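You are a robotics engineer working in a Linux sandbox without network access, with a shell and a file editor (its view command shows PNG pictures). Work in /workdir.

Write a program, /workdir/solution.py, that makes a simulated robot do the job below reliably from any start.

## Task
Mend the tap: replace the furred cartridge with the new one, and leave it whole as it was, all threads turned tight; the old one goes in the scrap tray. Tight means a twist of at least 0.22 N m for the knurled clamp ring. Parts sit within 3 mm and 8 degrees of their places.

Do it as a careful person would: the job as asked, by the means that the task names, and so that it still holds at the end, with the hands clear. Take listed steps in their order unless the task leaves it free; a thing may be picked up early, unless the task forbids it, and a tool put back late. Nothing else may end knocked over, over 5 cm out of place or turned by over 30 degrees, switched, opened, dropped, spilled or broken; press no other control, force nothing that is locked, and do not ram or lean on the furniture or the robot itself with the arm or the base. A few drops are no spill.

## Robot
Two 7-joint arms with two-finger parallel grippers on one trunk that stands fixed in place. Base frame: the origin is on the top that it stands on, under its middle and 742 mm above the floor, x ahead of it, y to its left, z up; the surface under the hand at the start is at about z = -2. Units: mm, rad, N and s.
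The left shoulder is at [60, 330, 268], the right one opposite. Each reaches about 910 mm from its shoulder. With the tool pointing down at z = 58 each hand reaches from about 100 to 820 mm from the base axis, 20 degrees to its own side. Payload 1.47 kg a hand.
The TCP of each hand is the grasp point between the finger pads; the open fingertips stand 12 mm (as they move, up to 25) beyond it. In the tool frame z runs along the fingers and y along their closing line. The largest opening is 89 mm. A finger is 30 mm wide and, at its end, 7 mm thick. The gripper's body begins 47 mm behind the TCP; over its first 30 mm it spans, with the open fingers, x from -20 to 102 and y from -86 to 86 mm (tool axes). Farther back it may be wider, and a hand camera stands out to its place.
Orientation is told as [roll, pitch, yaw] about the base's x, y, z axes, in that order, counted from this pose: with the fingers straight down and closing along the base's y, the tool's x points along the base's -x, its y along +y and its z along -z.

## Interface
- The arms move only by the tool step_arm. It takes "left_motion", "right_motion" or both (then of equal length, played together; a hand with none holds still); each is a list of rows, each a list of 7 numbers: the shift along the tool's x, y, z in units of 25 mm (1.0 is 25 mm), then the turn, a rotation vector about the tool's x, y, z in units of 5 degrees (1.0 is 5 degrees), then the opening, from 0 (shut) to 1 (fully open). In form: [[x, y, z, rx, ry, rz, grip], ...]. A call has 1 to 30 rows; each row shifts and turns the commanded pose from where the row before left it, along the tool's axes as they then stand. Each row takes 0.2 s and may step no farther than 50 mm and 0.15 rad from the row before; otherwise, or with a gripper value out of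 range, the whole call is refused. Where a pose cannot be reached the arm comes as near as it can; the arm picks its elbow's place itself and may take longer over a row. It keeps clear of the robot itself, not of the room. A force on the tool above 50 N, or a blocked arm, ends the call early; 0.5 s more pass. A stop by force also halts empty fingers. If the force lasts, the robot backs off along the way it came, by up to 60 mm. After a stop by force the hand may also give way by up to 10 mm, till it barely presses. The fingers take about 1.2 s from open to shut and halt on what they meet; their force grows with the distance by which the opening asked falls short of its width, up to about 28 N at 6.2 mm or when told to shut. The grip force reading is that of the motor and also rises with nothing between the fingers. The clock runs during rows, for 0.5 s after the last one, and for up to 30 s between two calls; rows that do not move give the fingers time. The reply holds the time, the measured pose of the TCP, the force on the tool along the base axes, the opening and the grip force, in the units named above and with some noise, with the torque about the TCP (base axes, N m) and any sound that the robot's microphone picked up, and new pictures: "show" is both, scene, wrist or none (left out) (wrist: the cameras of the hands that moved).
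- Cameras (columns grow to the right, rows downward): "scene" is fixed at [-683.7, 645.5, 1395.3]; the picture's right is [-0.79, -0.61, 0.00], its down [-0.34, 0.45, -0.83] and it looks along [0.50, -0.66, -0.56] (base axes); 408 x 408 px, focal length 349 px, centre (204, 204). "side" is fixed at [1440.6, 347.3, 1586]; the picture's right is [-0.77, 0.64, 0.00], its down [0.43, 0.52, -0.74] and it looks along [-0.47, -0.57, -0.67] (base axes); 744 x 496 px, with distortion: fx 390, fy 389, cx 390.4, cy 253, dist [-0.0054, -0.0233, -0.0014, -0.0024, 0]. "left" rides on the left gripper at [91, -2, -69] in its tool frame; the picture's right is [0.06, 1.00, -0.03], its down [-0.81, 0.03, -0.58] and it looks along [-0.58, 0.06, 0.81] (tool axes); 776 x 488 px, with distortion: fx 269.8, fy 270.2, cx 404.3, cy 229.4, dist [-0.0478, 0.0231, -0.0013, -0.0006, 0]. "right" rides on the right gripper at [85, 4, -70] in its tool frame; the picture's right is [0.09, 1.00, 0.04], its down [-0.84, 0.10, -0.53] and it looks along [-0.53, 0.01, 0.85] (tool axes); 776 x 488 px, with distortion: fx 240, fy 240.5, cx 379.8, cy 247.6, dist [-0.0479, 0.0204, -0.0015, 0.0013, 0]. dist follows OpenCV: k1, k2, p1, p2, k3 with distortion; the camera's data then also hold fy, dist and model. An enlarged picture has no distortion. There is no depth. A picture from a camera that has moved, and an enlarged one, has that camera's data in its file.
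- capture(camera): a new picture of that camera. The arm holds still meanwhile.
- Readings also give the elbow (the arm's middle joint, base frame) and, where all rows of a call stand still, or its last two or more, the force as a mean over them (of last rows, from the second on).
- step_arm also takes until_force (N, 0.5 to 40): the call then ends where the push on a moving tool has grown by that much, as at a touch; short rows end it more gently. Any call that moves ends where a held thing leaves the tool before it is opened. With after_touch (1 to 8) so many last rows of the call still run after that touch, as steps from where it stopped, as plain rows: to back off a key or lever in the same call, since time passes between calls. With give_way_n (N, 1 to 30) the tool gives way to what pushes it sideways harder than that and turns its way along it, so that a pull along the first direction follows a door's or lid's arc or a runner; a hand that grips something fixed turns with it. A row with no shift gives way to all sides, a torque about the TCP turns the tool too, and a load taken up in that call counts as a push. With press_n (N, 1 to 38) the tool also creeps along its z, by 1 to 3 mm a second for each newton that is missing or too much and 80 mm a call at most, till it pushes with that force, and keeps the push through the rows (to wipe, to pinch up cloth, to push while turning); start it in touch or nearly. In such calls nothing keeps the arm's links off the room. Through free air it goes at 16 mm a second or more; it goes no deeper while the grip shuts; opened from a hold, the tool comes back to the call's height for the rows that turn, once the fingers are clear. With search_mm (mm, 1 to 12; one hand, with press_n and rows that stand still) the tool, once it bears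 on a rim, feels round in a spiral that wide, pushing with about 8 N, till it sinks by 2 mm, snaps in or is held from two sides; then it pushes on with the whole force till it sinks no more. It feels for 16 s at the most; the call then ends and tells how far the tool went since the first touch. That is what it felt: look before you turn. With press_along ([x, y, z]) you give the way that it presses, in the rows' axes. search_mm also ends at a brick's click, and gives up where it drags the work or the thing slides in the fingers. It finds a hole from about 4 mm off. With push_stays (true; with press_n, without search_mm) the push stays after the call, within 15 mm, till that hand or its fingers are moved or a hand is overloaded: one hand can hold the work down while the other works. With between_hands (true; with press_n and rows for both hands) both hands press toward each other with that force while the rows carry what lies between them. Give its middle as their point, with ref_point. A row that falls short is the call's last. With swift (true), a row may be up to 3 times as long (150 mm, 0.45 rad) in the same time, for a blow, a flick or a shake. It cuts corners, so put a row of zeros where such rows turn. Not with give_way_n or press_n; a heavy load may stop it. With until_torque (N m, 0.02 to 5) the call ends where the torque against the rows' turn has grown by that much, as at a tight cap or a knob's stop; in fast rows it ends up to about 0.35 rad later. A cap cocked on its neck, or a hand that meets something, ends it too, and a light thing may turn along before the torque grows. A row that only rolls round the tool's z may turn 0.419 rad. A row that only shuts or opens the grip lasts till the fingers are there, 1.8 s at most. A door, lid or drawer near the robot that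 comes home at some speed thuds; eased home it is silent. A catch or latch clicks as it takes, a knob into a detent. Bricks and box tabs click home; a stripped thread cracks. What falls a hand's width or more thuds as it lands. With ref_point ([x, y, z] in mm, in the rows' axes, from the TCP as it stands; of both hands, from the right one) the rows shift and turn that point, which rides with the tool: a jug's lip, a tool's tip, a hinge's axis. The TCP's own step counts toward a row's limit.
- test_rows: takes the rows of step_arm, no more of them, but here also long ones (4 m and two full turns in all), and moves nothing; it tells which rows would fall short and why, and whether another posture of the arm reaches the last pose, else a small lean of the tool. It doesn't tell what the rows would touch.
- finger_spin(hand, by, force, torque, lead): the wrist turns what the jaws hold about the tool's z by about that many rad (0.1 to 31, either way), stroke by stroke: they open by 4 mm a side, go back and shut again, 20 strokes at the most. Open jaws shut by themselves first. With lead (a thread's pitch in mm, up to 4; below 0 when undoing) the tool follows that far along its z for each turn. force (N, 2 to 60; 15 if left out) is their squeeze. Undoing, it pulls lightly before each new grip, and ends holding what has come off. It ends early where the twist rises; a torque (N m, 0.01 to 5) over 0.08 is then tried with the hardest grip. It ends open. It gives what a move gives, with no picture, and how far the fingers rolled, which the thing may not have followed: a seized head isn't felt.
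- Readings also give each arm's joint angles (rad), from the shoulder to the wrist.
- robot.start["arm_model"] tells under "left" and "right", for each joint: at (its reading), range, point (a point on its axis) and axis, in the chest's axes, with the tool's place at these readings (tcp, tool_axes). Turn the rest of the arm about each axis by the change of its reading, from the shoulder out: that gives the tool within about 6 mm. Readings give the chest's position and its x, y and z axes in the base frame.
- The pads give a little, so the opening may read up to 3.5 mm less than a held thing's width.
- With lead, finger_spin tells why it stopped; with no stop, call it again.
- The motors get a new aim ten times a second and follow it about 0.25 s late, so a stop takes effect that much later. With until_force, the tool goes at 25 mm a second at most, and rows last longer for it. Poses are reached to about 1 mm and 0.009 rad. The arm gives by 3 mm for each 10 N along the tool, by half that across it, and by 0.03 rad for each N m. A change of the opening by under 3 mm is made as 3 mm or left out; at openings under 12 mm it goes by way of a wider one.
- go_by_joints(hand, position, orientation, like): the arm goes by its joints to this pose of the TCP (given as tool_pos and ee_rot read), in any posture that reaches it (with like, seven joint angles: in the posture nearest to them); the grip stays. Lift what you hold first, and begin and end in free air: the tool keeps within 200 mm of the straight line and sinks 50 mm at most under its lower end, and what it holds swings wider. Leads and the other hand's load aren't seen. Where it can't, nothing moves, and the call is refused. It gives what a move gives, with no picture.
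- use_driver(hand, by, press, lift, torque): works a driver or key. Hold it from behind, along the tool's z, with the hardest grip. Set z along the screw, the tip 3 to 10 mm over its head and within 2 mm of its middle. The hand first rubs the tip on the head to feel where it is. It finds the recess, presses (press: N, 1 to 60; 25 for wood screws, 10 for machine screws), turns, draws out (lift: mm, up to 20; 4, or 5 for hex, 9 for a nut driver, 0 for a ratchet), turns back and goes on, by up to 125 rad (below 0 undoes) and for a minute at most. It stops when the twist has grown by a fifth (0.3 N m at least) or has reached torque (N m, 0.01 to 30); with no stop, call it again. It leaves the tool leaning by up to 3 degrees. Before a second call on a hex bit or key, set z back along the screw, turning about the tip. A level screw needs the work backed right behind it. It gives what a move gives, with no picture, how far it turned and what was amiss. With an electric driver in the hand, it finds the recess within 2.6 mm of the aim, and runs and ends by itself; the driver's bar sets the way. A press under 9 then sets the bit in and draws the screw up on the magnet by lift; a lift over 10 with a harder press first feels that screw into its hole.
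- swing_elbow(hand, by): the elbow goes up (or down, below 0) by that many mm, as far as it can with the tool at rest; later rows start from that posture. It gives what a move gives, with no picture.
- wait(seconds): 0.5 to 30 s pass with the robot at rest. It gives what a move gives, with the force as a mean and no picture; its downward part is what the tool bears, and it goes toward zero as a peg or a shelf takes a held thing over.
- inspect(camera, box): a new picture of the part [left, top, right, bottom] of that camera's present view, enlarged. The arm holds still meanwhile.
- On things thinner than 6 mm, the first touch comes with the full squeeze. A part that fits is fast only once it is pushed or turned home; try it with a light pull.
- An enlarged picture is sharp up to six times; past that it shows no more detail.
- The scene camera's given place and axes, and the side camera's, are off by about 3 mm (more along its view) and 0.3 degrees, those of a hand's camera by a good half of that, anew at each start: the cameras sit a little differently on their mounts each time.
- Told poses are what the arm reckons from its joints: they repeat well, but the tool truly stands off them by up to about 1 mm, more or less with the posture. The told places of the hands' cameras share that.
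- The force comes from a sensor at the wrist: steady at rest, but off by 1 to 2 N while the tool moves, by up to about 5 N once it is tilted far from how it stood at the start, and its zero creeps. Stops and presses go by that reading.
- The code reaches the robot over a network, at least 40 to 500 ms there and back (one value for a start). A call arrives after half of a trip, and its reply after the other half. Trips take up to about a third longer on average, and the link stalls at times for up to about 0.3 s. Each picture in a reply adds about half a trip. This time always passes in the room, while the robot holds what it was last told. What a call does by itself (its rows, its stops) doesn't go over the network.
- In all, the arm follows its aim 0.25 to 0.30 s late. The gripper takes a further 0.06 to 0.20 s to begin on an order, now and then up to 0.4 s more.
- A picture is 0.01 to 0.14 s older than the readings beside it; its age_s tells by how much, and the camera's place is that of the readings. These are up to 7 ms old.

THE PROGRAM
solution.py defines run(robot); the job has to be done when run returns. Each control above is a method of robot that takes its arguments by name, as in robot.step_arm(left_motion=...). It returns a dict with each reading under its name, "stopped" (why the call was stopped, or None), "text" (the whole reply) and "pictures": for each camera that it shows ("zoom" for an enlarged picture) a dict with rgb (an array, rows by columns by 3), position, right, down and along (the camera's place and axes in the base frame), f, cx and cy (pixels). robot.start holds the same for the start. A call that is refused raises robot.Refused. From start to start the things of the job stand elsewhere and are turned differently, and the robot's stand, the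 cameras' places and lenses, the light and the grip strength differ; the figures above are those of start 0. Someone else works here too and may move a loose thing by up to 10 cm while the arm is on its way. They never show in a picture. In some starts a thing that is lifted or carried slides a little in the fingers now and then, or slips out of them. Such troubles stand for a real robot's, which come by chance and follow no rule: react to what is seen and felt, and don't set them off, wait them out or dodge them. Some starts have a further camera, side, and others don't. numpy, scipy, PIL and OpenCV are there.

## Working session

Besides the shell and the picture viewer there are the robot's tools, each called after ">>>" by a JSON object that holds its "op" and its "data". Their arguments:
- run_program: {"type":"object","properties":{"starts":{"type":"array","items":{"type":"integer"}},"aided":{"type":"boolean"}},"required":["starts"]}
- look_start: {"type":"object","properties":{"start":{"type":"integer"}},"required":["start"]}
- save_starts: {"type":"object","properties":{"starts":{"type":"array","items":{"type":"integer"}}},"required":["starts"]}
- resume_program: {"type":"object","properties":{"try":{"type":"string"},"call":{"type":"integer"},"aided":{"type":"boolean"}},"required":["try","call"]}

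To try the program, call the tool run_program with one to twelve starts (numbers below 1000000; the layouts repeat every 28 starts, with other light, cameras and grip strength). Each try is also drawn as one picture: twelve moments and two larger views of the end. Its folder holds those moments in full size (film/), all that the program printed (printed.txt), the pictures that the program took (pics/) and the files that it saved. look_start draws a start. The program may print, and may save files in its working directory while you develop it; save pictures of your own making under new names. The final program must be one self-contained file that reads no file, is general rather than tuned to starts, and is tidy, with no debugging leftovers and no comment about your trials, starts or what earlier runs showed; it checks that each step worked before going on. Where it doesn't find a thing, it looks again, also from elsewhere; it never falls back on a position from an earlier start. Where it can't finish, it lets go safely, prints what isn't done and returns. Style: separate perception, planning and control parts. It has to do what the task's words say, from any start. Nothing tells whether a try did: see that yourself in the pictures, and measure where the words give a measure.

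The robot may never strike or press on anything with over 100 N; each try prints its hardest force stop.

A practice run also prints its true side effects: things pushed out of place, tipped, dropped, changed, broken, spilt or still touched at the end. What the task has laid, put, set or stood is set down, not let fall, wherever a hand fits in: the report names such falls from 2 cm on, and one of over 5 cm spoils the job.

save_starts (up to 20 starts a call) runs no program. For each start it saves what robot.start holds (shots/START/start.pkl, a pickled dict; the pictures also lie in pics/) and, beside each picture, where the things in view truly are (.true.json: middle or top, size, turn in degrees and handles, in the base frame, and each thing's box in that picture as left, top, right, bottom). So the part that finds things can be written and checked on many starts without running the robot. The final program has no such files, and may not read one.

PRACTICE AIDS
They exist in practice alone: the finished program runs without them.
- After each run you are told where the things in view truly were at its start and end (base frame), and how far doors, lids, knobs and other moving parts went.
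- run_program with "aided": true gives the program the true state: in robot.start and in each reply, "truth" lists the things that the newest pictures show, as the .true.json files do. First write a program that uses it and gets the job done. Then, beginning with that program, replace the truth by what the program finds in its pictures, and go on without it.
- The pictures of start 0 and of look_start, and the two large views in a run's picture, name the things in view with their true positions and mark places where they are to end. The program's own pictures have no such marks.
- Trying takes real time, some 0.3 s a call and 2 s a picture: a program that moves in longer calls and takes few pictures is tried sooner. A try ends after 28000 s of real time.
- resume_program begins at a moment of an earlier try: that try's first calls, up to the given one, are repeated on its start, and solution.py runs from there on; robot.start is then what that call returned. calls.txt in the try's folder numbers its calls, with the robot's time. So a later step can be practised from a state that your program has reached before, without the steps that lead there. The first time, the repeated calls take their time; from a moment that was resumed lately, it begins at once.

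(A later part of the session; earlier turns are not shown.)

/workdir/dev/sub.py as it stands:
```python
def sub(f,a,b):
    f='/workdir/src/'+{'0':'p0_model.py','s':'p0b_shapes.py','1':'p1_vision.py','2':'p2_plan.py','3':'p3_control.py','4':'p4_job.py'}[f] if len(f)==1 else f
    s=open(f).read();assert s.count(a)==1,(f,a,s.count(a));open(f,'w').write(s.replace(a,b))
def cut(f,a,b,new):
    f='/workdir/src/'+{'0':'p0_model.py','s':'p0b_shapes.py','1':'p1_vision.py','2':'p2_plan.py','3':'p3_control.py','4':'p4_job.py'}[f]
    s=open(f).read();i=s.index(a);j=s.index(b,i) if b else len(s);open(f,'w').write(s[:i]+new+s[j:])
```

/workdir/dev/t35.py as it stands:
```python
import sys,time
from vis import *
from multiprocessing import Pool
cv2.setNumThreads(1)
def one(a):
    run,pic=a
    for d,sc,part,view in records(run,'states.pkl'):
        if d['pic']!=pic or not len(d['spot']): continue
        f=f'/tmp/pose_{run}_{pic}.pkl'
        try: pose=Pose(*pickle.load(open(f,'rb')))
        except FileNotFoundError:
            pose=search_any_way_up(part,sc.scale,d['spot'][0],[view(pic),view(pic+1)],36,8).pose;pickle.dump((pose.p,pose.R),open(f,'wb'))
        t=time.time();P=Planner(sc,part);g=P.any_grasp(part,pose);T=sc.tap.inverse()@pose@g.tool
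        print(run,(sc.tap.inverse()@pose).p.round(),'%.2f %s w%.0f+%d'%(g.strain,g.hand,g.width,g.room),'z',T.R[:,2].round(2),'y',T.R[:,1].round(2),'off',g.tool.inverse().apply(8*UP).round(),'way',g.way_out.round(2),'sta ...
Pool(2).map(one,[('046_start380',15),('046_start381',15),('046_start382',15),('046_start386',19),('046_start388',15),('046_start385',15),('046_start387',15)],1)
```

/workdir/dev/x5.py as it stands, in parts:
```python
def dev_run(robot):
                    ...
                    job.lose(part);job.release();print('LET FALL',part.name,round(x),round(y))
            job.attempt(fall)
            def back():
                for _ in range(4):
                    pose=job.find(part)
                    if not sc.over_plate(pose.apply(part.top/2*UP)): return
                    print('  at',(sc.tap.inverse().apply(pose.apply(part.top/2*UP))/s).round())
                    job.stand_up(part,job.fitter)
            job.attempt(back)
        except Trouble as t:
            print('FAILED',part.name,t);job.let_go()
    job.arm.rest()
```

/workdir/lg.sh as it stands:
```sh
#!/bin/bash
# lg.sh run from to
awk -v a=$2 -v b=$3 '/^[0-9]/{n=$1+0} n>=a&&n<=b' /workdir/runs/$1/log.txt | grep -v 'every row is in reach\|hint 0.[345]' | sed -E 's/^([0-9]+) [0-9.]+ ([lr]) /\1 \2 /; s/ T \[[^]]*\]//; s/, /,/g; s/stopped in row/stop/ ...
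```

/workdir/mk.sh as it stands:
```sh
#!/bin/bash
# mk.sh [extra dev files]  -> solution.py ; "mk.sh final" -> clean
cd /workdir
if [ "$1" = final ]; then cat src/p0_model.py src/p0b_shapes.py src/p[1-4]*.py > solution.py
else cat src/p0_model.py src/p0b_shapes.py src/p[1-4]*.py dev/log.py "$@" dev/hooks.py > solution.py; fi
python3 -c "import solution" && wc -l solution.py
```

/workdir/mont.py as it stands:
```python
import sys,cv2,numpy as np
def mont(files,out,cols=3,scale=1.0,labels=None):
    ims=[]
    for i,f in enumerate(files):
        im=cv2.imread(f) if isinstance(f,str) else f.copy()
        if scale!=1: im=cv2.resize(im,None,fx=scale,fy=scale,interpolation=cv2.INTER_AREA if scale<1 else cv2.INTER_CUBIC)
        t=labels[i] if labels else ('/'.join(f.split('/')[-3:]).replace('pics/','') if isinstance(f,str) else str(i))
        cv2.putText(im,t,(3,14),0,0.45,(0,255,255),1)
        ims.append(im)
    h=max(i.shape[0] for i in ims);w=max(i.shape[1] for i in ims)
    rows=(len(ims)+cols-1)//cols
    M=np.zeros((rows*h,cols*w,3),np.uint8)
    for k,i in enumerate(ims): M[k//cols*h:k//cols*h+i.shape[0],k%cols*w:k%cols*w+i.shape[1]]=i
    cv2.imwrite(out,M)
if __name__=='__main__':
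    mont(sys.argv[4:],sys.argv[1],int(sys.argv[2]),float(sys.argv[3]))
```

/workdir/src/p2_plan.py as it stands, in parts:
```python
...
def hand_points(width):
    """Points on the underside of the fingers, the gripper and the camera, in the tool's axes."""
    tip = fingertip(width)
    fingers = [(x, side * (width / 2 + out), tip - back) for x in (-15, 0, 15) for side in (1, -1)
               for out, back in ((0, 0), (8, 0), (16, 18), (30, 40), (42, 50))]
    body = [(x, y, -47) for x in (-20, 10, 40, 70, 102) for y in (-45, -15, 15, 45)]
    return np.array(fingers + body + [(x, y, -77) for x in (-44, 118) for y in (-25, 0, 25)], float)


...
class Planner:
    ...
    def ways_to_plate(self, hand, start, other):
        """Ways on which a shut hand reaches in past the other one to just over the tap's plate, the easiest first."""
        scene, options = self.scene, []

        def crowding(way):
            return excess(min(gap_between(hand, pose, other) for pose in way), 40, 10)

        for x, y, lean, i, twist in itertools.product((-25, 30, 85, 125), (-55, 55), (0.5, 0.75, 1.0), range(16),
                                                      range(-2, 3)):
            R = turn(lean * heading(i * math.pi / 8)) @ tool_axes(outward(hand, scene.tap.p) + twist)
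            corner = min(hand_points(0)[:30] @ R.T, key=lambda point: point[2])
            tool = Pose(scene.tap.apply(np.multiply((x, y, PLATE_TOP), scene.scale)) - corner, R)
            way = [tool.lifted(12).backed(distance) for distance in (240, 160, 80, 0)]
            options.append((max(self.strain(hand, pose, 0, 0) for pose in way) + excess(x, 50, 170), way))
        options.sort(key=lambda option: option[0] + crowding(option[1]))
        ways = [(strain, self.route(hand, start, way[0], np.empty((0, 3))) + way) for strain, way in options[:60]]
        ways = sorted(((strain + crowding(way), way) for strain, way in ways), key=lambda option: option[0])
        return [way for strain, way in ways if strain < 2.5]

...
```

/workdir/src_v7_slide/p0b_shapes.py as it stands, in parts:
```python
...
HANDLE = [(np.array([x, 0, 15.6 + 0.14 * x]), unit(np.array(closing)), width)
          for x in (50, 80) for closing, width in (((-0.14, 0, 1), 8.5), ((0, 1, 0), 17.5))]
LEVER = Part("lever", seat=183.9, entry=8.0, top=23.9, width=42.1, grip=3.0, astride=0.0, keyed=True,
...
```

>>> {"op": "run_program", "data": {"starts": [378], "aided": true}}

```text
start 378: the program ran to its end; ended at 55 s after 26 calls; force stops 0; side effects: none; picture: runs/050_start378/film.png
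truly, at the start (base frame, mm): mixer tap middle [277.0, 462.0, 79.0], turned 62.0 degrees; new cartridge middle [219.0, 10.0, 41.0], turned 69.0 degrees; tap dome middle [244.0, 402.0, 163.0], turned 62.0 degrees; tap lever middle [263.0, 437.0, 198.0], turned 62.0 degrees; scrap tray top [197.0, -183.0, -1.0], turned 91.0 degrees; cartridge stand middle [218.0, 11.0, 5.0], turned 59.0 degrees
truly, at the end (base frame, mm): mixer tap middle [277.0, 462.0, 79.0], turned 62.0 degrees; new cartridge middle [219.0, 10.0, 41.0], turned 69.0 degrees; tap dome middle [244.0, 402.0, 163.0], turned 62.0 degrees; tap lever middle [263.0, 437.0, 198.0], turned 62.0 degrees; scrap tray top [197.0, -183.0, -1.0], turned 91.0 degrees; cartridge stand middle [218.0, 11.0, 5.0], turned 59.0 degrees; scrap tray middle [197.0, -183.0, 12.0], turned 91.0 degrees
[26] real 39 cpu 0
```

```bash
cd /workdir && python3 mont.py m.png 3 0.7 runs/050_start378/f{89,60,40,26,0}.png
```

```text
(no output)
```

View /workdir/m.png

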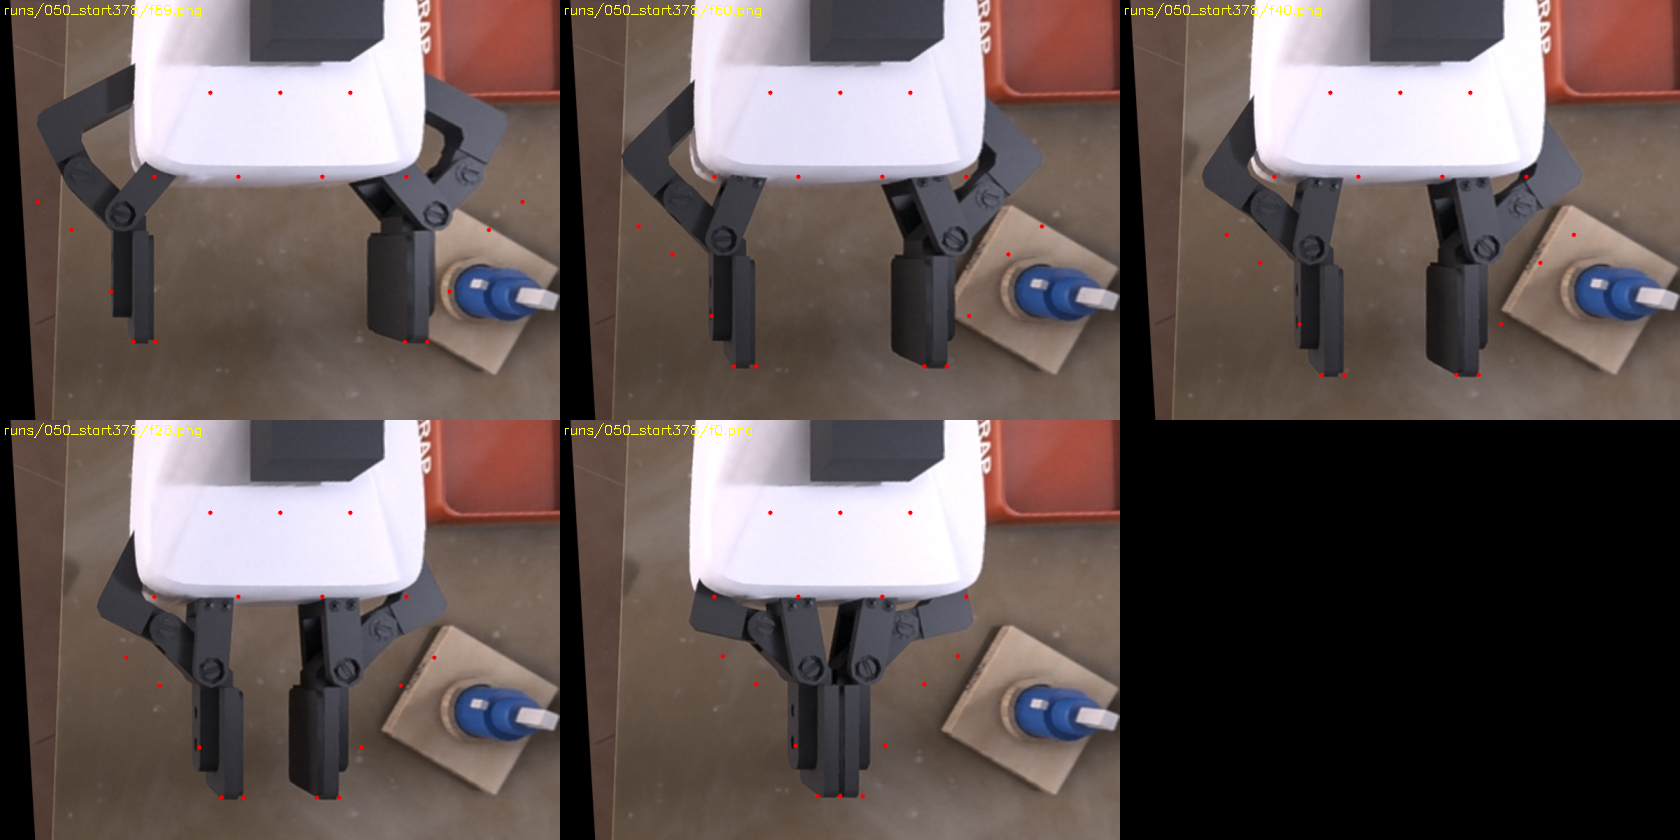

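```bash
cd /workdir && python3 - <<'E'
import sys;sys.path.insert(0,'dev')
from sub import *
sub('2','((0, 0), (8, 0), (16, 18), (30, 40), (42, 50))]','((0, 0), (8, 0), (15, 10), (19, 44), (34, 55), (52, 63))]')
sub('2','hand_points(0)[:30] @ R.T','hand_points(0)[:36] @ R.T')
sub('s','''          for x in (50, 80) for closing, width in (((-0.14, 0, 1), 8.5), ((0, 1, 0), 17.5))]''','''          for closing, width in (((-0.14, 0, 1), 8.5), ((0, 1, 0), 17.5), ((0, 1, 0.4), 18.3), ((0, 1, -0.4), 18.3))
          for x in (50, 80)]''')
E
cd dev; python3 t35.py
```

```text
046_start381 [ 53. -33.  62.] 5.62 right w19+22 z [-0.43  0.32 -0.84] y [ 0.05 -0.93 -0.37] off [-70.   7.  68.] way [-0.35 -0.13  0.93] stand 0.0 t17
046_start380 [ -0. -54.  66.] 1.87 right w43+22 z [-0.05  0.27 -0.96] y [-0.72  0.66  0.22] off [-14.  -0.  21.] way [-0.13 -0.18  0.98] stand 0.0 t18
046_start382 [ 88. -42.  68.] 1.76 left w43+22 z [-0.15  0.26 -0.95] y [-0.65  0.7   0.29] off [-15.   0.  22.] way [0.21 0.21 0.96] stand 0.0 t18
046_start386 [102.  28.  62.] 2.03 right w42+22 z [-0.39  0.06 -0.92] y [ 0.87  0.34 -0.35] off [-17.   0.  22.] way [ 0.27 -0.23  0.94] stand 0.0 t17
046_start388 [43. 34. 67.] 2.30 right w18+9 z [ 0.12 -0.45 -0.88] y [ 0.13 -0.87  0.47] off [-68.  -5.  12.] way [0.47 0.03 0.88] stand 0.0 t17
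046_start385 [47. 44. 67.] 2.13 right w18+22 z [ 0.3  -0.08 -0.95] y [ 0.13 -0.98  0.13] off [-67.   0.   3.] way [0.12 0.03 0.99] stand 0.0 t17
046_start387 [38. 49. 62.] 1.09 right w19+22 z [-0.   -0.37 -0.93] y [ 0.02  0.93 -0.37] off [83.  7. 37.] way [ 0.37 -0.05  0.93] stand 0.0 t16
```

```bash
cd /workdir && sed -i 's/job.attempt(back)/job.attempt(back,4)/' dev/x5.py && ./mk.sh dev/x5.py
```

```text
2113 solution.py
```

>>> {"op": "run_program", "data": {"starts": [380,381,382,386,388,390,391,392,393,394], "aided": true}}

```text
start 380: the program ran to its end; ended at 933 s after 361 calls; force stops 0; side effects: tp worn was dropped, not set down; picture: runs/051_start380/film.png
truly, at the start (base frame, mm): mixer tap middle [297.0, -174.0, 78.0], turned -85.0 degrees; new cartridge middle [244.0, 312.0, 40.0], turned -27.0 degrees; tap dome middle [291.0, -107.0, 162.0], turned -85.0 degrees; tap lever middle [295.0, -146.0, 196.0], turned -85.0 degrees; scrap tray top [240.0, 465.0, -1.0], turned -102.0 degrees
truly, at the end (base frame, mm): mixer tap middle [298.0, -174.0, 78.0], turned -85.0 degrees; new cartridge middle [244.0, 312.0, 40.0], turned -27.0 degrees; knurled clamp ring middle [381.0, 80.0, 2.0], turned 111.0 degrees; tap dome middle [201.0, -332.0, 9.0], turned -150.0 degrees; tap lever middle [250.0, 116.0, 12.0], turned 68.0 degrees; furred cartridge middle [442.0, -132.0, 10.0], turned 142.0 degrees; scrap tray top [240.0, 465.0, -1.0], turned -102.0 degrees
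[79] LET FALL lever -1 -51
[89] found lever tilt 18 z 65
[89]   at [ 15. -50.  76.]
[145] LET FALL dome 41 -28
[160] found dome tilt 180 z 28
[251] LET FALL clamp ring 57 -42
[261] found clamp ring tilt 1 z 59
[261]   at [ 57. -42.  66.]
[346] LET FALL furred cartridge 5 45
[356] found furred cartridge tilt 90 z 15
[361] real 1727 cpu 285

start 381: the program ran to its end; ended at 1693 s after 612 calls; force stops 0; side effects: none; picture: runs/051_start381/film.png
truly, at the start (base frame, mm): mixer tap middle [322.0, -232.0, 85.0], turned -73.0 degrees; new cartridge middle [204.0, 10.0, 46.0], turned -6.0 degrees; tap dome middle [302.0, -165.0, 172.0], turned -73.0 degrees; tap lever middle [314.0, -205.0, 208.0], turned -73.0 degrees; scrap tray top [228.0, 214.0, 3.0], turned -109.0 degrees; cartridge stand middle [205.0, 11.0, 9.0], turned -109.0 degrees
truly, at the end (base frame, mm): mixer tap middle [322.0, -233.0, 85.0], turned -73.0 degrees; new cartridge middle [204.0, 10.0, 46.0], turned -6.0 degrees; knurled clamp ring middle [383.0, 142.0, 7.0], turned 43.0 degrees; tap dome middle [425.0, 17.0, 14.0], turned 22.0 degrees; tap lever middle [321.0, -322.0, 77.0], turned -80.0 degrees; furred cartridge middle [521.0, 107.0, 17.0], turned 101.0 degrees; scrap tray top [228.0, 214.0, 3.0], turned -109.0 degrees
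[81] LET FALL lever 60 -29
[159] found lever tilt 0 z 61
[159]   at [ 54. -28.  70.]
[173] the part left the fingers
[203] found lever tilt 19 z 68
[203]   at [ 62. -28.  75.]
[218] the jaws did not reach the lever
[224]   at [ 63. -29.  75.]
[239] the part left the fingers
[290] found lever tilt 91 z 82
[290]   at [110. -28.  78.]
[294] FAILED lever the lever is not seen where it was
[324] LET FALL dome 70 41
[338] found dome tilt 1 z 62
[338]   at [71. 40. 73.]
[436] the part left the fingers
[458] LET FALL clamp ring 39 42
[468] found clamp ring tilt 1 z 65
[468]   at [40. 39. 69.]
[549] LET FALL furred cartridge 63 55
[559] found furred cartridge tilt 92 z 82
[559]   at [17. 47. 77.]
[607] found furred cartridge tilt 90 z 17
[612] real 3107 cpu 675

start 382: the program ran to its end; ended at 1100 s after 384 calls; force stops 0; side effects: none; picture: runs/051_start382/film.png
truly, at the start (base frame, mm): mixer tap middle [260.0, 172.0, 74.0], turned 92.0 degrees; new cartridge middle [129.0, -27.0, 36.0], turned -175.0 degrees; tap dome middle [262.0, 104.0, 159.0], turned 92.0 degrees; tap lever middle [261.0, 144.0, 194.0], turned 92.0 degrees; scrap tray top [125.0, -170.0, -6.0], turned 91.0 degrees
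truly, at the end (base frame, mm): mixer tap middle [260.0, 172.0, 74.0], turned 92.0 degrees; new cartridge middle [129.0, -27.0, 36.0], turned -175.0 degrees; knurled clamp ring middle [436.0, 93.0, -2.0], turned 164.0 degrees; tap dome middle [299.0, -194.0, 5.0], turned -113.0 degrees; tap lever middle [333.0, -71.0, 8.0], turned -1.0 degrees; furred cartridge middle [320.0, -342.0, 25.0], turned -45.0 degrees; scrap tray top [125.0, -170.0, -6.0], turned 91.0 degrees
[76] LET FALL lever 92 -37
[86] found lever tilt 18 z 69
[86]   at [ 91. -39.  78.]
[141] LET FALL dome 119 -41
[169] found dome tilt 0 z 59
[169]   at [120. -38.  72.]
[267] LET FALL clamp ring -9 -47
[277] found clamp ring tilt 1 z 2
[300] LET FALL furred cartridge 36 -31
[322] found furred cartridge tilt 0 z 62
[322]   at [ 36. -32.  94.]
[325] the hand met something on its way down
[331]   at [ 36. -32.  92.]
[342] the furred cartridge is not seen where it was
[348]   at [ 40. -27.  88.]
[384] real 2313 cpu 431

start 386: the program ran to its end; ended at 3249 s after 1117 calls; force stops 0; side effects: tp worn was dropped, not set down; picture: runs/051_start386/film.png
truly, at the start (base frame, mm): mixer tap middle [197.0, -104.0, 75.0], turned -62.0 degrees; new cartridge middle [152.0, 235.0, 38.0], turned 164.0 degrees; tap dome middle [166.0, -46.0, 158.0], turned -62.0 degrees; tap lever middle [184.0, -80.0, 192.0], turned -62.0 degrees; scrap tray top [216.0, 461.0, -3.0], turned -59.0 degrees; tap leaflet middle [597.0, -68.0, 126.0], turned -92.0 degrees; cartridge stand middle [152.0, 233.0, 3.0], turned -95.0 degrees
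truly, at the end (base frame, mm): mixer tap middle [198.0, -105.0, 75.0], turned -62.0 degrees; new cartridge middle [152.0, 235.0, 38.0], turned 164.0 degrees; knurled clamp ring middle [342.0, 38.0, 1.0], turned -12.0 degrees; tap dome middle [280.0, 28.0, 8.0], turned 171.0 degrees; tap lever middle [267.0, -144.0, 69.0], turned -16.0 degrees; furred cartridge middle [319.0, -36.0, 11.0], turned -43.0 degrees; scrap tray top [216.0, 461.0, -3.0], turned -59.0 degrees
[81] LET FALL lever 102 31
[415] FAILED lever the lever was not found
[442] LET FALL dome 69 40
[744] FAILED dome the dome was not found
[824] LET FALL clamp ring 41 27
[834] found clamp ring tilt 0 z 59
[834]   at [57. 22. 67.]
[897] LET FALL furred cartridge 83 40
[1112] found furred cartridge tilt 90 z 18
[1117] real 5086 cpu 1552

start 388: the program ran to its end; ended at 785 s after 409 calls; force stops 0; side effects: none; picture: runs/051_start388/film.png
truly, at the start (base frame, mm): mixer tap middle [185.0, -143.0, 77.0], turned -95.0 degrees; new cartridge middle [288.0, 192.0, 40.0], turned -100.0 degrees; tap dome middle [190.0, -76.0, 162.0], turned -95.0 degrees; tap lever middle [187.0, -115.0, 196.0], turned -95.0 degrees; scrap tray top [333.0, 360.0, -2.0], turned -101.0 degrees; tap leaflet middle [628.0, -193.0, 127.0], turned -94.0 degrees
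truly, at the end (base frame, mm): mixer tap middle [184.0, -143.0, 77.0], turned -95.0 degrees; new cartridge middle [288.0, 192.0, 40.0], turned -100.0 degrees; knurled clamp ring middle [131.0, -201.0, 62.0], turned -148.0 degrees; tap dome middle [383.0, 16.0, 9.0], turned -90.0 degrees; tap lever middle [398.0, -167.0, 11.0], turned -68.0 degrees; furred cartridge middle [189.0, -76.0, 161.0], turned -95.0 degrees; scrap tray top [333.0, 360.0, -2.0], turned -101.0 degrees
[72] LET FALL lever 43 38
[82] found lever tilt 19 z 68
[82]   at [43. 38. 78.]
[126] LET FALL dome 67 -40
[136] found dome tilt 1 z 62
[136]   at [ 69. -35.  75.]
[150] the jaws did not reach the dome
[155]   at [ 69. -35.  75.]
[169] the jaws did not reach the dome
[174]   at [ 69. -35.  75.]
[267] stopped in row 1 (right hand): the arm was blocked (arm near the robot's body); the commanded pose is now the measured one
[302] the arm does not get free
[337] the arm does not get free
[372] the arm does not get free
[407] FAILED clamp ring the arm does not get free
[409] LED',part.name,t);job.let_go()
                                ~~~~~~~~~~^^
  File "solution.py", line 2091, in g
    try: r=f(self,*a,**k)
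           ~^^^^^^^^^^^^^
  File "solution.py", line 1436, in let_go
    self.release()
    ~~~~~~~~~~~~^^
  File "solution.py", line 1735, in release
    self.arm.release()
    ~~~~~~~~~~~~~~~~^^
  File "solution.py", line 1336, in release
    self.go(tool.shifted(50 * way * (tool.p[2] < 420)), mm=20.0)
    ~~~~~~~^^^^^^^^^^^^^^^^^^^^^^^^^^^^^^^^^^^^^^^^^^^^^^^^^^^^^
  File "solution.py", line 1224, in go
    stopped = self.send(rows)
  File "solution.py", line 1209, in send
    raise Blocked("the arm fell short")
<run_path>.Blocked: the arm fell short

[409] real 1585 cpu 253

start 390: the program ran to its end; ended at 1095 s after 406 calls; force stops 0; side effects: none; picture: runs/051_start390/film.png
truly, at the start (base frame, mm): mixer tap middle [222.0, -79.0, 73.0], turned -35.0 degrees; new cartridge middle [188.0, 267.0, 36.0], turned 76.0 degrees; tap dome middle [168.0, -42.0, 154.0], turned -35.0 degrees; tap lever middle [199.0, -64.0, 188.0], turned -35.0 degrees; scrap tray top [199.0, 447.0, -4.0], turned -123.0 degrees; tap leaflet middle [640.0, 28.0, 124.0], turned -86.0 degrees
truly, at the end (base frame, mm): mixer tap middle [221.0, -79.0, 73.0], turned -35.0 degrees; new cartridge middle [188.0, 267.0, 36.0], turned 76.0 degrees; knurled clamp ring middle [424.0, -4.0, -1.0], turned 29.0 degrees; tap dome middle [235.0, 120.0, 6.0], turned 151.0 degrees; tap lever middle [378.0, 94.0, 8.0], turned 23.0 degrees; furred cartridge middle [364.0, 227.0, 7.0], turned 135.0 degrees; scrap tray top [199.0, 447.0, -4.0], turned -123.0 degrees
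[83] LET FALL lever 63 45
[105] found lever tilt 18 z 63
[105]   at [61. 48. 77.]
[159] LET FALL dome 46 -50
[169] found dome tilt 1 z 57
[169]   at [ 46. -51.  73.]
[268] LET FALL clamp ring 65 -31
[278] found clamp ring tilt 0 z 59
[278]   at [ 84. -45.  68.]
[339] LET FALL furred cartridge 69 -49
[349] found furred cartridge tilt 90 z 73
[349]   at [127. -44.  74.]
[401] found furred cartridge tilt 90 z 18
[406] real 2339 cpu 452

start 391: the program ran to its end; ended at 1070 s after 427 calls; force stops 0; side effects: none; picture: runs/051_start391/film.png
truly, at the start (base frame, mm): mixer tap middle [260.0, 179.0, 72.0], turned 85.0 degrees; new cartridge middle [195.0, -197.0, 36.0], turned 85.0 degrees; tap dome middle [255.0, 114.0, 154.0], turned 85.0 degrees; tap lever middle [258.0, 152.0, 187.0], turned 85.0 degrees; scrap tray top [233.0, -338.0, -4.0], turned 78.0 degrees
truly, at the end (base frame, mm): mixer tap middle [259.0, 175.0, 72.0], turned 85.0 degrees; new cartridge middle [195.0, -197.0, 36.0], turned 85.0 degrees; knurled clamp ring middle [215.0, -49.0, -1.0], turned 133.0 degrees; tap dome middle [341.0, -509.0, 6.0], turned -135.0 degrees; tap lever middle [346.0, -98.0, 8.0], turned -48.0 degrees; furred cartridge middle [405.0, -17.0, 8.0], turned -169.0 degrees; scrap tray top [233.0, -338.0, -4.0], turned 78.0 degrees
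[76] LET FALL lever 73 -32
[103] found lever tilt 1 z 58
[103]   at [ 71. -38.  71.]
[154] LET FALL dome 37 -36
[164] found dome tilt 180 z 86
[164]   at [ 80. -71.  73.]
[290] LET FALL clamp ring 134 -49
[300] found clamp ring tilt 0 z 58
[300]   at [135. -49.  67.]
[376] LET FALL furred cartridge 90 -34
[386] found furred cartridge tilt 90 z 73
[386]   at [142. -29.  75.]
[422] found furred cartridge tilt 90 z 15
[427] real 2290 cpu 414

start 392: the program ran to its end; ended at 1294 s after 446 calls; force stops 0; side effects: none; picture: runs/051_start392/film.png
truly, at the start (base frame, mm): mixer tap middle [259.0, -230.0, 80.0], turned -98.0 degrees; new cartridge middle [193.0, 71.0, 43.0], turned 38.0 degrees; tap dome middle [268.0, -163.0, 164.0], turned -98.0 degrees; tap lever middle [263.0, -202.0, 198.0], turned -98.0 degrees; scrap tray top [194.0, 239.0, 2.0], turned -90.0 degrees; tap leaflet middle [626.0, -249.0, 130.0], turned -91.0 degrees
truly, at the end (base frame, mm): mixer tap middle [258.0, -229.0, 80.0], turned -98.0 degrees; new cartridge middle [193.0, 71.0, 43.0], turned 38.0 degrees; knurled clamp ring middle [488.0, 97.0, 5.0], turned 92.0 degrees; tap dome middle [383.0, 142.0, 12.0], turned 71.0 degrees; tap lever middle [424.0, -9.0, 15.0], turned 1.0 degrees; furred cartridge middle [281.0, -30.0, 31.0], turned 26.0 degrees; scrap tray top [194.0, 239.0, 2.0], turned -90.0 degrees
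[78] LET FALL lever 45 44
[88] found lever tilt 18 z 66
[88]   at [45. 40. 78.]
[123] found lever tilt 1 z 1
[148] LET FALL dome 39 33
[163] found dome tilt 180 z 90
[163]   at [86. 71. 75.]
[282] LET FALL clamp ring 54 36
[292] found clamp ring tilt 1 z 61
[292]   at [54. 36. 68.]
[370] LET FALL furred cartridge 47 36
[392] found furred cartridge tilt 0 z 60
[392]   at [42. 37. 93.]
[406] the jaws did not reach the furred cartridge
[412]   at [41. 36. 92.]
[446] real 2476 cpu 455

start 393: the program ran to its end; ended at 1935 s after 673 calls; force stops 0; side effects: tp dome on the floor; picture: runs/051_start393/film.png
truly, at the start (base frame, mm): mixer tap middle [322.0, -257.0, 86.0], turned -84.0 degrees; new cartridge middle [197.0, 98.0, 45.0], turned -15.0 degrees; tap dome middle [314.0, -184.0, 178.0], turned -84.0 degrees; tap lever middle [319.0, -227.0, 216.0], turned -84.0 degrees; scrap tray top [211.0, 266.0, -1.0], turned -107.0 degrees
truly, at the end (base frame, mm): 
[79] LET FALL lever 62 30
[93] found lever tilt 1 z 64
[93]   at [57. 27. 69.]
[104] the jaws did not reach the lever
[110]   at [57. 27. 72.]
[124] the jaws did not reach the lever
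[130]   at [57. 27. 73.]
[141] the jaws did not reach the lever
[147]   at [57. 28. 73.]
[158] FAILED lever the jaws did not reach the lever
[185] LET FALL dome 19 47
[491] FAILED dome the dome was not found
[569] LET FALL clamp ring 40 40
[584] found clamp ring tilt 176 z 15
[612] LET FALL furred cartridge -4 45
[637] found furred cartridge tilt 0 z 66
[637]   at [-10.  72.  90.]
[673] real 3546 cpu 998

start 394: the program ran to its end; ended at 1132 s after 416 calls; force stops 0; side effects: none; picture: runs/051_start394/film.png
truly, at the start (base frame, mm): mixer tap middle [283.0, -88.0, 76.0], turned -59.0 degrees; new cartridge middle [222.0, 300.0, 39.0], turned -24.0 degrees; tap dome middle [248.0, -31.0, 158.0], turned -59.0 degrees; tap lever middle [269.0, -64.0, 192.0], turned -59.0 degrees; scrap tray top [189.0, 507.0, -1.0], turned -64.0 degrees; tap leaflet middle [638.0, -15.0, 128.0], turned -89.0 degrees; cartridge stand middle [223.0, 301.0, 5.0], turned -79.0 degrees
truly, at the end (base frame, mm): mixer tap middle [273.0, -95.0, 76.0], turned -62.0 degrees; new cartridge middle [222.0, 300.0, 39.0], turned -24.0 degrees; knurled clamp ring middle [321.0, -141.0, 61.0], turned -125.0 degrees; tap dome middle [65.0, -131.0, 9.0], turned -63.0 degrees; tap lever middle [385.0, 102.0, 12.0], turned -90.0 degrees; furred cartridge middle [221.0, -78.0, 86.0], turned -63.0 degrees; scrap tray top [189.0, 507.0, -1.0], turned -64.0 degrees
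[77] LET FALL lever 114 37
[87] found lever tilt 22 z 66
[87]   at [114.  36.  78.]
[141] LET FALL dome 0 -51
[160] found dome tilt 0 z 1
[224] LET FALL clamp ring 131 30
[234] found clamp ring tilt 1 z 60
[234]   at [130.  21.  69.]
[251] the jaws did not reach the clamp ring
[256]   at [128.  15.  68.]
[267] the jaws did not reach the clamp ring
[272]   at [129.  11.  67.]
[283] the jaws did not reach the clamp ring
[288]   at [130.   5.  67.]
[301] FAILED clamp ring the jaws did not reach the clamp ring
[311] the tap has moved
[356] LET FALL furred cartridge 21 -48
[366] found furred cartridge tilt 0 z 59
[366]   at [ 27. -37.  94.]
[376] the hand met something on its way down
[382]   at [ 24. -38.  93.]
[385] the hand met something on its way down
[391]   at [ 24. -38.  92.]
[400] the hand met something on its way down
[406]   at [ 27. -37.  94.]
[409] FAILED furred cartridge the hand met something on its way down
[416] real 2387 cpu 533
```

```bash
cd /workdir; grep "< see_fallen" runs/051_start386/log.txt | grep -v "0\.[012][0-9] None" | head -20; grep -c "0.00 None" runs/051_start386/log.txt; grep "corr\|< measure_tap" runs/051_start386/log.txt runs/046_start386/log.txt; grep "hint" runs/051_start386/log.txt | grep "err \[-\?[0-9]\.[0-9], -\?[0-9]\.[0-9]," | head; ./lg.sh 051_start388 255 282 200 | cut -c1-230
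```

```text
# < see_fallen lever 0.38 err [11.1, -59.0, -3.5] yaw -71.9 t 100.8/19
# < see_fallen lever 0.41 err [0.7, 1.1, 2.2] yaw 2.4 t 21.9/19
# < see_fallen lever 0.33 err [20.1, -28.9, -23.5] yaw 112.0 t 108.9/19
# < see_fallen lever 0.31 err [259.6, 226.6, -36.8] yaw -12.2 t 72.1/19
# < see_fallen lever 0.32 err [-15.7, 627.8, -55.2] yaw 177.1 t 99.0/19
# < see_fallen dome 0.32 err [-1.9, -2.3, 3.1] yaw -0.0 t 13.1/0
# < see_fallen dome 0.33 err [-117.9, 158.1, 9.9] yaw -0.0 t 121.2/0
# < see_fallen dome 0.40 err [-2.4, -3.3, 3.6] yaw -0.0 t 0.2/0
# < see_fallen dome 0.31 err [274.0, 112.3, 12.3] yaw -0.0 t 98.1/0
# < see_fallen dome 0.33 err [-14.4, 421.8, 13.1] yaw -0.0 t 99.7/0
# < see_fallen clamp ring 0.46 err [1.0, -2.3, 0.2] yaw 0.0 t 0.2/0
# < see_fallen furred cartridge 0.32 err [-2.1, 3.7, 1.8] yaw -116.7 t 90.7/90
# < see_fallen furred cartridge 0.30 err [-0.2, 1.8, -3.6] yaw 152.1 t 97.5/90
# < see_fallen furred cartridge 0.40 err [-0.2, 1.7, -1.4] yaw 153.4 t 90.4/90
30
runs/051_start386/log.txt:# < measure_tap  0.74 err [2.0, 1.6, 0.3] yaw 2.5 t 0.1/0 s 0.991
runs/051_start386/log.txt:# corr [-3.4  -0.64 -1.36] [  3.5  16.  -26.2] left s 0.991 z -6.6
runs/046_start386/log.txt:# < measure_tap  0.75 err [0.5, 0.6, -0.2] yaw 0.9 t 0.1/0 s 0.994
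runs/046_start386/log.txt:# corr [-1.03 -0.77 -1.71] [ 2.7  1.4 -3.6] left s 0.994 z -7.2
#   hint 0.73 err [0.9, 2.3, -1.4] yaw 3.2 t 17.4/19
#   hint 0.56 err [1.1, 2.5, -3.3] yaw 2.7 t 13.8/19
#   hint 0.73 err [1.0, 2.1, -0.5] yaw 3.3 t 18.7/19
#   hint 0.57 err [-4.0, 0.7, -3.7] yaw 1.5 t 20.2/19
#   hint 0.65 err [-0.0, -0.8, -7.1] yaw 1.6 t 19.3/19
#   hint 0.62 err [3.2, -0.5, -0.1] yaw 2.7 t 16.9/19
#   hint 0.65 err [1.3, 1.1, -3.8] yaw 1.6 t 19.7/19
#   hint 0.69 err [0.9, 2.1, -0.9] yaw 3.3 t 18.4/19
#   hint 0.46 err [0.4, 6.2, -15.1] yaw -180.0 t 166.5/19
#   hint 0.74 err [1.0, 2.0, -0.5] yaw 3.3 t 18.8/19
255 r 3 [190.2,-76.2,180.8] [0.1,-0.3,162.8] F [-0.4,-1.3,2.4] w 46.4 26.9 el 519 j0.5,-0.7,0.6  
256 r 23 [190.4,-76.4,181.9] [0.3,-0.3,-36.8] F [0.4,-0.3,-0.5] w 46.4 26.9 el 538 j1.1,-0.6,0.0 {'give_way_n': 3} 
257 r 3 [190.3,-76.4,183.6] [0.3,-0.3,-36.8] F [0.6,-0.3,-0.5] w 46.4 26.9 el 538 j1.1,-0.6,0.0  
258 r 3 [190.5,-76.4,186.3] [0.3,-0.3,-36.8] F [0.4,-0.4,-0.6] w 46.4 27.5 el 537 j1.1,-0.6,0.0  
259 r 3 [190.3,-76.4,188.1] [0.3,-0.3,-36.8] F [0.4,-0.3,-0.5] w 46.4 27.4 el 537 j1.1,-0.6,0.0  
260 r 10 [190.2,-76.6,231.7] [0.3,-0.3,-36.8] F [0.5,-0.3,-0.6] w 46.4 27.1 el 530 j1.1,-0.7,0.0  
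262 r 10 [130.2,-201.8,231.7] [0.3,-0.3,-36.9] F [0.4,-0.4,-0.3] w 46.4 27.0 el 391 j1.1,-1.3,0.0  
263 r 30 [131.0,-201.5,142.5] [0.4,-0.4,-36.8] F [0.4,-0.5,-0.5] w 46.4 26.9 el 367 j1.1,-1.4,0.0 {'until_force': 2.5} 
264 r 9 [131.4,-201.8,121.4] [0.3,-0.4,-36.9] F [0.5,-0.4,-0.5] w 46.4 27.9 el 311 j1.6,-1.6,-0.6 {'until_force': 2.5} 
265 r 3 [131.2,-201.9,125.5] [0.4,-0.3,-36.9] F [0.5,-0.2,-0.5] w 46.4 27.2 el 311 j1.6,-1.6,-0.6  
266 r 3 [131.2,-202.0,125.4] [0.4,-0.4,-36.9] F [0.5,-0.3,-0.1] w 68.6 0.1 el 311 j1.6,-1.6,-0.6  
267 r 3 [131.2,-202.0,125.4] [0.4,-0.4,-36.9] F [0.4,-0.4,-0.2] w 68.6 0.1 el 311 j1.6,-1.6,-0.6  stop 1 (right hand): the arm was blocked (arm near the robot's body)
# PRINT Trying again: stop 1 (right hand): the arm was blocked (arm near the robot's body)
# > let_go 
268 r 3 [132.2,-200.0,122.8] [0.6,-0.4,-36.7] F [7.2,10.8,-9.8] w 85.0 0.1 el 313 j1.6,-1.6,-0.6  
269 r 3 [131.2,-201.9,150.2] [0.0,-0.8,-37.2] F [0.2,-0.4,-0.3] w 88.9 0.0 el 323 j1.6,-1.5,-0.5  stop 3 (right hand): the arm was blocked (arm near the robot's body)
# ! let_go  0.81
270 r 5 [131.6,-202.3,160.2] [0.2,-1.1,-37.1] F [-0.4,-1.4,-1.1] w 88.9 0.1 el 370 j1.0,-1.4,0.1  stop 2 (right hand): the arm was blocked (arm near the robot's body)
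271 r 25 [131.2,-202.8,176.6] [0.1,-1.0,-37.1] F [0.4,-0.4,-0.2] w 88.9 0.1 el 373 j1.0,-1.4,0.1  right hand out of reach,approached as far as the arm can: row 1 (row 1: the arm would meet the robot's
272 r 4 [131.2,-202.7,176.5] [0.1,-1.1,-37.1] F [0.3,-0.5,-0.2] w 88.9 0.0 el 373 j1.0,-1.4,0.1  right hand out of reach,approached as far as the arm can: row 1 (row 1: the arm would meet the robot's 
273 r 24 [131.2,-202.7,176.5] [0.1,-1.1,-37.1] F [0.4,-0.3,-0.3] w 88.9 0.1 el 373 j1.0,-1.4,0.1  right hand out of reach,approached as far as the arm can: row 1 (row 1: the arm would meet the robot's
274 r 4 [131.2,-202.7,176.5] [0.1,-1.1,-37.1] F [0.4,-0.5,-0.3] w 88.9 0.0 el 373 j1.0,-1.4,0.1  right hand out of reach,approached as far as the arm can: row 1 (row 1: the arm would meet the robot's 
275 r 24 [131.2,-202.7,176.5] [0.1,-1.1,-37.1] F [0.4,-0.3,-0.1] w 88.9 0.0 el 373 j1.0,-1.4,0.1  right hand out of reach,approached as far as the arm can: row 1 (row 1: the arm would meet the robot's
276 r 4 [131.2,-202.7,176.5] [0.1,-1.1,-37.1] F [0.4,-0.3,-0.3] w 88.9 0.1 el 373 j1.0,-1.4,0.1  right hand out of reach,approached as far as the arm can: row 1 (row 1: the arm would meet the robot's 
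277 r 24 [131.2,-202.7,176.5] [0.1,-1.1,-37.1] F [0.3,-0.4,-0.2] w 88.9 0.0 el 373 j1.0,-1.4,0.1  right hand out of reach,approached as far as the arm can: row 1 (row 1: the arm would meet the robot's
278 r 4 [131.2,-202.7,176.5] [0.1,-1.1,-37.1] F [0.3,-0.4,-0.2] w 88.9 0.0 el 373 j1.0,-1.4,0.1  right hand out of reach,approached as far as the arm can: row 1 (row 1: the arm would meet the robot's 
279 r 24 [131.2,-202.7,176.5] [0.1,-1.1,-37.1] F [0.4,-0.4,-0.2] w 88.9 0.1 el 373 j1.0,-1.4,0.1  right hand out of reach,approached as far as the arm can: row 1 (row 1: the arm would meet the robot's
280 r 4 [131.2,-202.7,176.5] [0.1,-1.1,-37.1] F [0.4,-0.4,-0.1] w 88.9 0.0 el 373 j1.0,-1.4,0.1  right hand out of reach,approached as far as the arm can: row 1 (row 1: the arm would meet the robot's 
281 r 24 [131.2,-202.7,176.5] [0.1,-1.1,-37.1] F [0.4,-0.4,-0.1] w 88.9 0.0 el 373 j1.0,-1.4,0.1  right hand out of reach,approached as far as the arm can: row 1 (row 1: the arm would meet the robot's
282 r 4 [131.2,-202.7,176.5] [0.1,-1.1,-37.1] F [0.4,-0.4,-0.2] w 88.9 0.1 el 373 j1.0,-1.4,0.1  right hand out of reach,approached as far as the arm can: row 1 (row 1: the arm would meet the robot's 
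```

```bash
cd /workdir && for r in 046 051; do sed -n '/> measure_tap/,/corr/p' runs/${r}_start386/log.txt | grep -v "PIC\|test\|wait" | sed 's/ F .* w / w /' | cut -c1-130; done; grep -h "^# corr" runs/0[345]*/log.txt | python3 -c "
import sys,re,numpy as np
v=np.array([[float(x) for x in ' '.join(re.findall(r'\[(.*?)\]',l)).split()] for l in sys.stdin]);print(len(v),v.std(0).round(1));n=np.linalg.norm(v[:,3:],axis=1);print(np.sort(n)[-12:].round(1), np.sort(np.linalg.norm(v[:,:3],axis=1))[-8:].round(1))"
```

```text
# > measure_tap 
22 53.9 r 1 [329.9, -80.8, 520.3] [-0.1, 11.3, -179.9] w 88.8 0.1 el 557 j0.0,-0.4,0.5  
23 56.6 r 10 [509.4, -330.5, 430.2] [-0.2, 0.1, -180.0] w 88.8 0.0 el 563 j-0.1,-0.0,0.1  
24 57.8 r swing_elbow [509.4, -330.4, 430.3] [-0.1, 0.2, 180.0] w 88.8 0.0 el 562 j-0.1,-0.0,0.1 {'by': 400} right hand out of rea
25 59.0 r go_by_joints [509.5, -330.4, 430.3] [-0.1, 0.2, 180.0] w 88.8 0.0 el 562 j-0.1,-0.0,0.1 {'position': [510.0, -330.0, 430
26 62.6 r 10 [331.4, -658.7, 431.2] [0.2, -0.1, 129.3] w 88.8 0.0 el 565 j-0.5,-0.1,-0.3  
28 69.8 l 30 [164.2, -46.2, 348.8] [-0.1, -0.1, 105.4] w 88.8 0.1 el 553 j0.4,-0.4,0.7  
# < see_tap  0.74 err [-1.3, 3.0, -2.1] yaw 0.9 t 0.2/0 s 0.998
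30 74.5 l 11 [164.8, -43.6, 347.8] [-0.2, 0.0, 25.4] w 88.8 0.0 el 559 j0.7,-0.4,0.5  
# < see_tap  0.72 err [2.1, 1.7, -2.6] yaw 0.4 t 0.1/0 s 0.998
33 78.8 l 3 [165.6, -43.5, 257.0] [0.2, 0.3, 25.1] w 88.8 0.2 el 559 j0.7,-0.3,0.5  
# < see_tap  0.72 err [2.5, 2.0, -2.0] yaw 0.4 t 0.3/0 s 0.998
36 84.6 l 11 [167.5, -43.9, 256.9] [0.1, -0.1, 105.7] w 88.8 0.1 el 553 j0.5,-0.4,0.7  
# < see_tap  0.77 err [-0.6, 2.6, -1.9] yaw 1.0 t 0.2/0 s 0.998
39 89.1 l 3 [164.1, -42.5, 348.3] [0.0, 0.3, 105.4] w 88.8 0.1 el 552 j0.5,-0.4,0.7  
# < see_tap  0.76 err [-1.3, 2.7, -2.5] yaw 0.9 t 0.2/0 s 0.998
42 95.1 l 11 [164.6, -44.4, 347.4] [-0.1, -0.1, -173.9] w 88.8 0.1 el 537 j0.1,-0.5,0.9  
# < see_tap  0.77 err [-3.1, -1.0, -2.4] yaw 0.7 t 0.4/0 s 0.998
45 99.4 l 3 [163.0, -46.2, 257.4] [-0.1, 0.2, -174.0] w 88.8 0.2 el 534 j0.2,-0.5,1.0  
# < see_tap  0.75 err [-2.1, -0.7, -2.5] yaw 0.7 t 0.2/0 s 0.998
# > press_top lever
48 103.3 l 1 [163.2, -46.1, 257.7] [0.0, 0.2, -174.5] w 88.8 0.1 el 534 j0.2,-0.5,1.0  
49 105.9 l 3 [163.2, -46.1, 257.6] [0.0, 0.2, -174.5] w 0.0 22.9 el 534 j0.2,-0.5,1.0  
50 107.4 l 3 [162.8, -46.7, 237.1] [0.0, -0.5, -174.5] w 0.0 23.0 el 536 j0.2,-0.5,1.0  
51 108.8 l 3 [162.8, -46.7, 236.9] [0.0, 0.2, -174.5] w 0.0 22.5 el 535 j0.2,-0.5,1.0  
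52 110.2 l 3 [163.6, -45.7, 237.2] [0.0, 0.2, -174.5] w 0.0 22.6 el 535 j0.2,-0.5,1.0  
53 111.6 l 3 [163.1, -46.9, 237.0] [0.0, 0.2, -174.5] w 0.0 22.5 el 535 j0.2,-0.5,1.0  
54 113.1 l 3 [163.5, -46.0, 237.0] [0.0, 0.2, -174.5] w 0.0 22.5 el 534 j0.2,-0.5,1.0  
55 115.7 l 15 [163.7, -46.0, 223.6] [-0.1, 0.1, -174.5] w 0.0 22.7 el 534 j0.1,-0.5,1.0 {'until_force': 3.0} stopped in row 9 (lef
56 117.1 l 3 [163.7, -46.0, 223.5] [-0.1, 0.1, -174.5] w 0.0 21.8 el 535 j0.1,-0.5,1.0  
57 118.5 l 3 [163.7, -46.0, 223.5] [-0.1, 0.1, -174.5] w 0.0 21.5 el 535 j0.1,-0.5,1.0  
58 119.9 l 3 [163.7, -45.9, 223.5] [0.1, 0.2, -174.5] w 0.0 22.3 el 534 j0.2,-0.5,1.0  
59 121.5 l 4 [162.7, -46.5, 275.0] [-0.2, -0.2, -174.5] w 0.0 22.7 el 534 j0.2,-0.5,0.9  
# < press_top lever 0.75 gap 1.6 
# < measure_tap  0.75 err [0.5, 0.6, -0.2] yaw 0.9 t 0.1/0 s 0.994
# corr [-1.03 -0.77 -1.71] [ 2.7  1.4 -3.6] left s 0.994 z -7.2
# > measure_tap 
22 53.4 r 1 [329.6, -80.8, 520.0] [-0.1, 11.6, -179.8] w 88.8 0.0 el 556 j0.0,-0.4,0.5  
23 56.4 r 10 [509.8, -330.7, 429.0] [-0.2, -0.1, 179.9] w 88.8 0.0 el 562 j-0.1,-0.0,0.1  
24 57.5 r swing_elbow [509.7, -330.7, 429.1] [-0.2, 0.0, 179.9] w 88.8 0.2 el 563 j-0.1,-0.0,0.1 {'by': 400} right hand out of rea
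25 58.6 r go_by_joints [510.4, -329.6, 430.3] [-0.2, 0.0, 179.9] w 88.8 0.0 el 563 j-0.1,-0.0,0.1 {'position': [510.0, -330.0, 430
26 62.2 r 10 [330.6, -659.7, 431.9] [0.0, 0.1, 129.3] w 88.8 0.1 el 565 j-0.5,-0.1,-0.3  
28 69.5 l 30 [163.8, -44.9, 351.4] [0.2, -0.3, 105.7] w 88.8 0.0 el 552 j0.4,-0.4,0.7  
# < see_tap  0.74 err [-1.2, 2.8, -3.7] yaw 0.9 t 0.2/0 s 1.002
30 74.3 l 11 [164.9, -42.8, 346.9] [0.0, 0.0, 24.9] w 88.8 0.1 el 558 j0.7,-0.4,0.5  
# < see_tap  0.72 err [2.8, 1.4, -3.8] yaw 0.4 t 0.1/0 s 1.002
33 78.7 l 3 [166.8, -44.4, 256.3] [-0.1, -0.3, 25.5] w 88.8 0.0 el 559 j0.7,-0.3,0.5  
# < see_tap  0.72 err [3.0, 2.0, -2.8] yaw 0.4 t 0.3/0 s 1.002
36 84.7 l 11 [167.6, -44.2, 257.2] [0.1, -0.1, 105.6] w 88.8 0.1 el 553 j0.5,-0.4,0.7  
# < see_tap  0.76 err [-0.8, 3.0, -2.8] yaw 1.0 t 0.2/0 s 1.002
39 89.3 l 3 [164.1, -42.4, 348.1] [0.1, 0.0, 105.4] w 88.8 0.0 el 552 j0.5,-0.4,0.7  
# < see_tap  0.76 err [-1.3, 3.0, -3.4] yaw 0.9 t 0.2/0 s 1.002
42 95.4 l 11 [164.5, -42.2, 347.1] [0.1, 0.1, -174.0] w 88.8 0.0 el 535 j0.2,-0.6,0.9  
# < see_tap  0.76 err [-3.2, -1.4, -3.8] yaw 0.7 t 0.4/0 s 1.002
45 99.9 l 3 [162.2, -47.4, 256.6] [0.0, 0.0, -174.2] w 88.8 0.1 el 532 j0.1,-0.6,1.0  
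# < see_tap  0.74 err [-2.4, -1.0, -3.4] yaw 0.7 t 0.2/0 s 1.002
# > press_top lever
48 104.1 l 1 [163.1, -46.2, 257.0] [0.1, 0.0, -174.1] w 88.8 0.0 el 531 j0.2,-0.6,1.0  
49 106.7 l 3 [163.2, -46.2, 256.9] [0.1, 0.1, -174.1] w 0.0 23.4 el 531 j0.2,-0.6,1.0  
50 108.1 l 3 [162.8, -45.9, 236.3] [0.0, 0.0, -174.1] w 0.0 22.2 el 532 j0.1,-0.5,1.0  
51 109.5 l 3 [162.2, -46.9, 236.5] [0.1, 0.1, -174.1] w 0.0 22.3 el 532 j0.1,-0.5,1.0  
52 110.9 l 3 [162.9, -46.4, 236.2] [-0.3, -0.3, -174.1] w 0.0 21.7 el 534 j0.1,-0.5,1.0  
53 113.5 l 15 [163.1, -46.4, 223.7] [-0.3, -0.3, -174.1] w 0.0 22.7 el 535 j0.1,-0.5,1.0 {'until_force': 3.0} stopped in row 9 (le
54 115.0 l 3 [163.1, -46.4, 223.6] [-0.3, -0.2, -174.1] w 0.0 22.1 el 535 j0.1,-0.5,1.0  
55 116.4 l 3 [163.1, -46.4, 223.6] [-0.3, -0.2, -174.1] w 0.0 22.0 el 535 j0.1,-0.5,1.0  
56 117.8 l 3 [163.1, -46.4, 223.6] [-0.3, -0.2, -174.1] w 0.0 22.4 el 535 j0.1,-0.5,1.0  
57 119.5 l 4 [162.5, -45.4, 273.9] [0.1, 0.0, -174.1] w 0.0 22.9 el 533 j0.2,-0.6,0.9  
# < press_top lever 0.74 gap 2.2 
# < measure_tap  0.74 err [2.0, 1.6, 0.3] yaw 2.5 t 0.1/0 s 0.991
# corr [-3.4  -0.64 -1.36] [  3.5  16.  -26.2] left s 0.991 z -6.6
84 [1.1 1.1 2.1 1.7 2.6 3.3]
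[ 5.1  5.4  5.5  5.5  5.6  5.7  5.7  5.8  6.7  7.1  7.2 30.9] [4.1 4.3 4.6 4.7 4.7 4.7 5.3 5.5]
```

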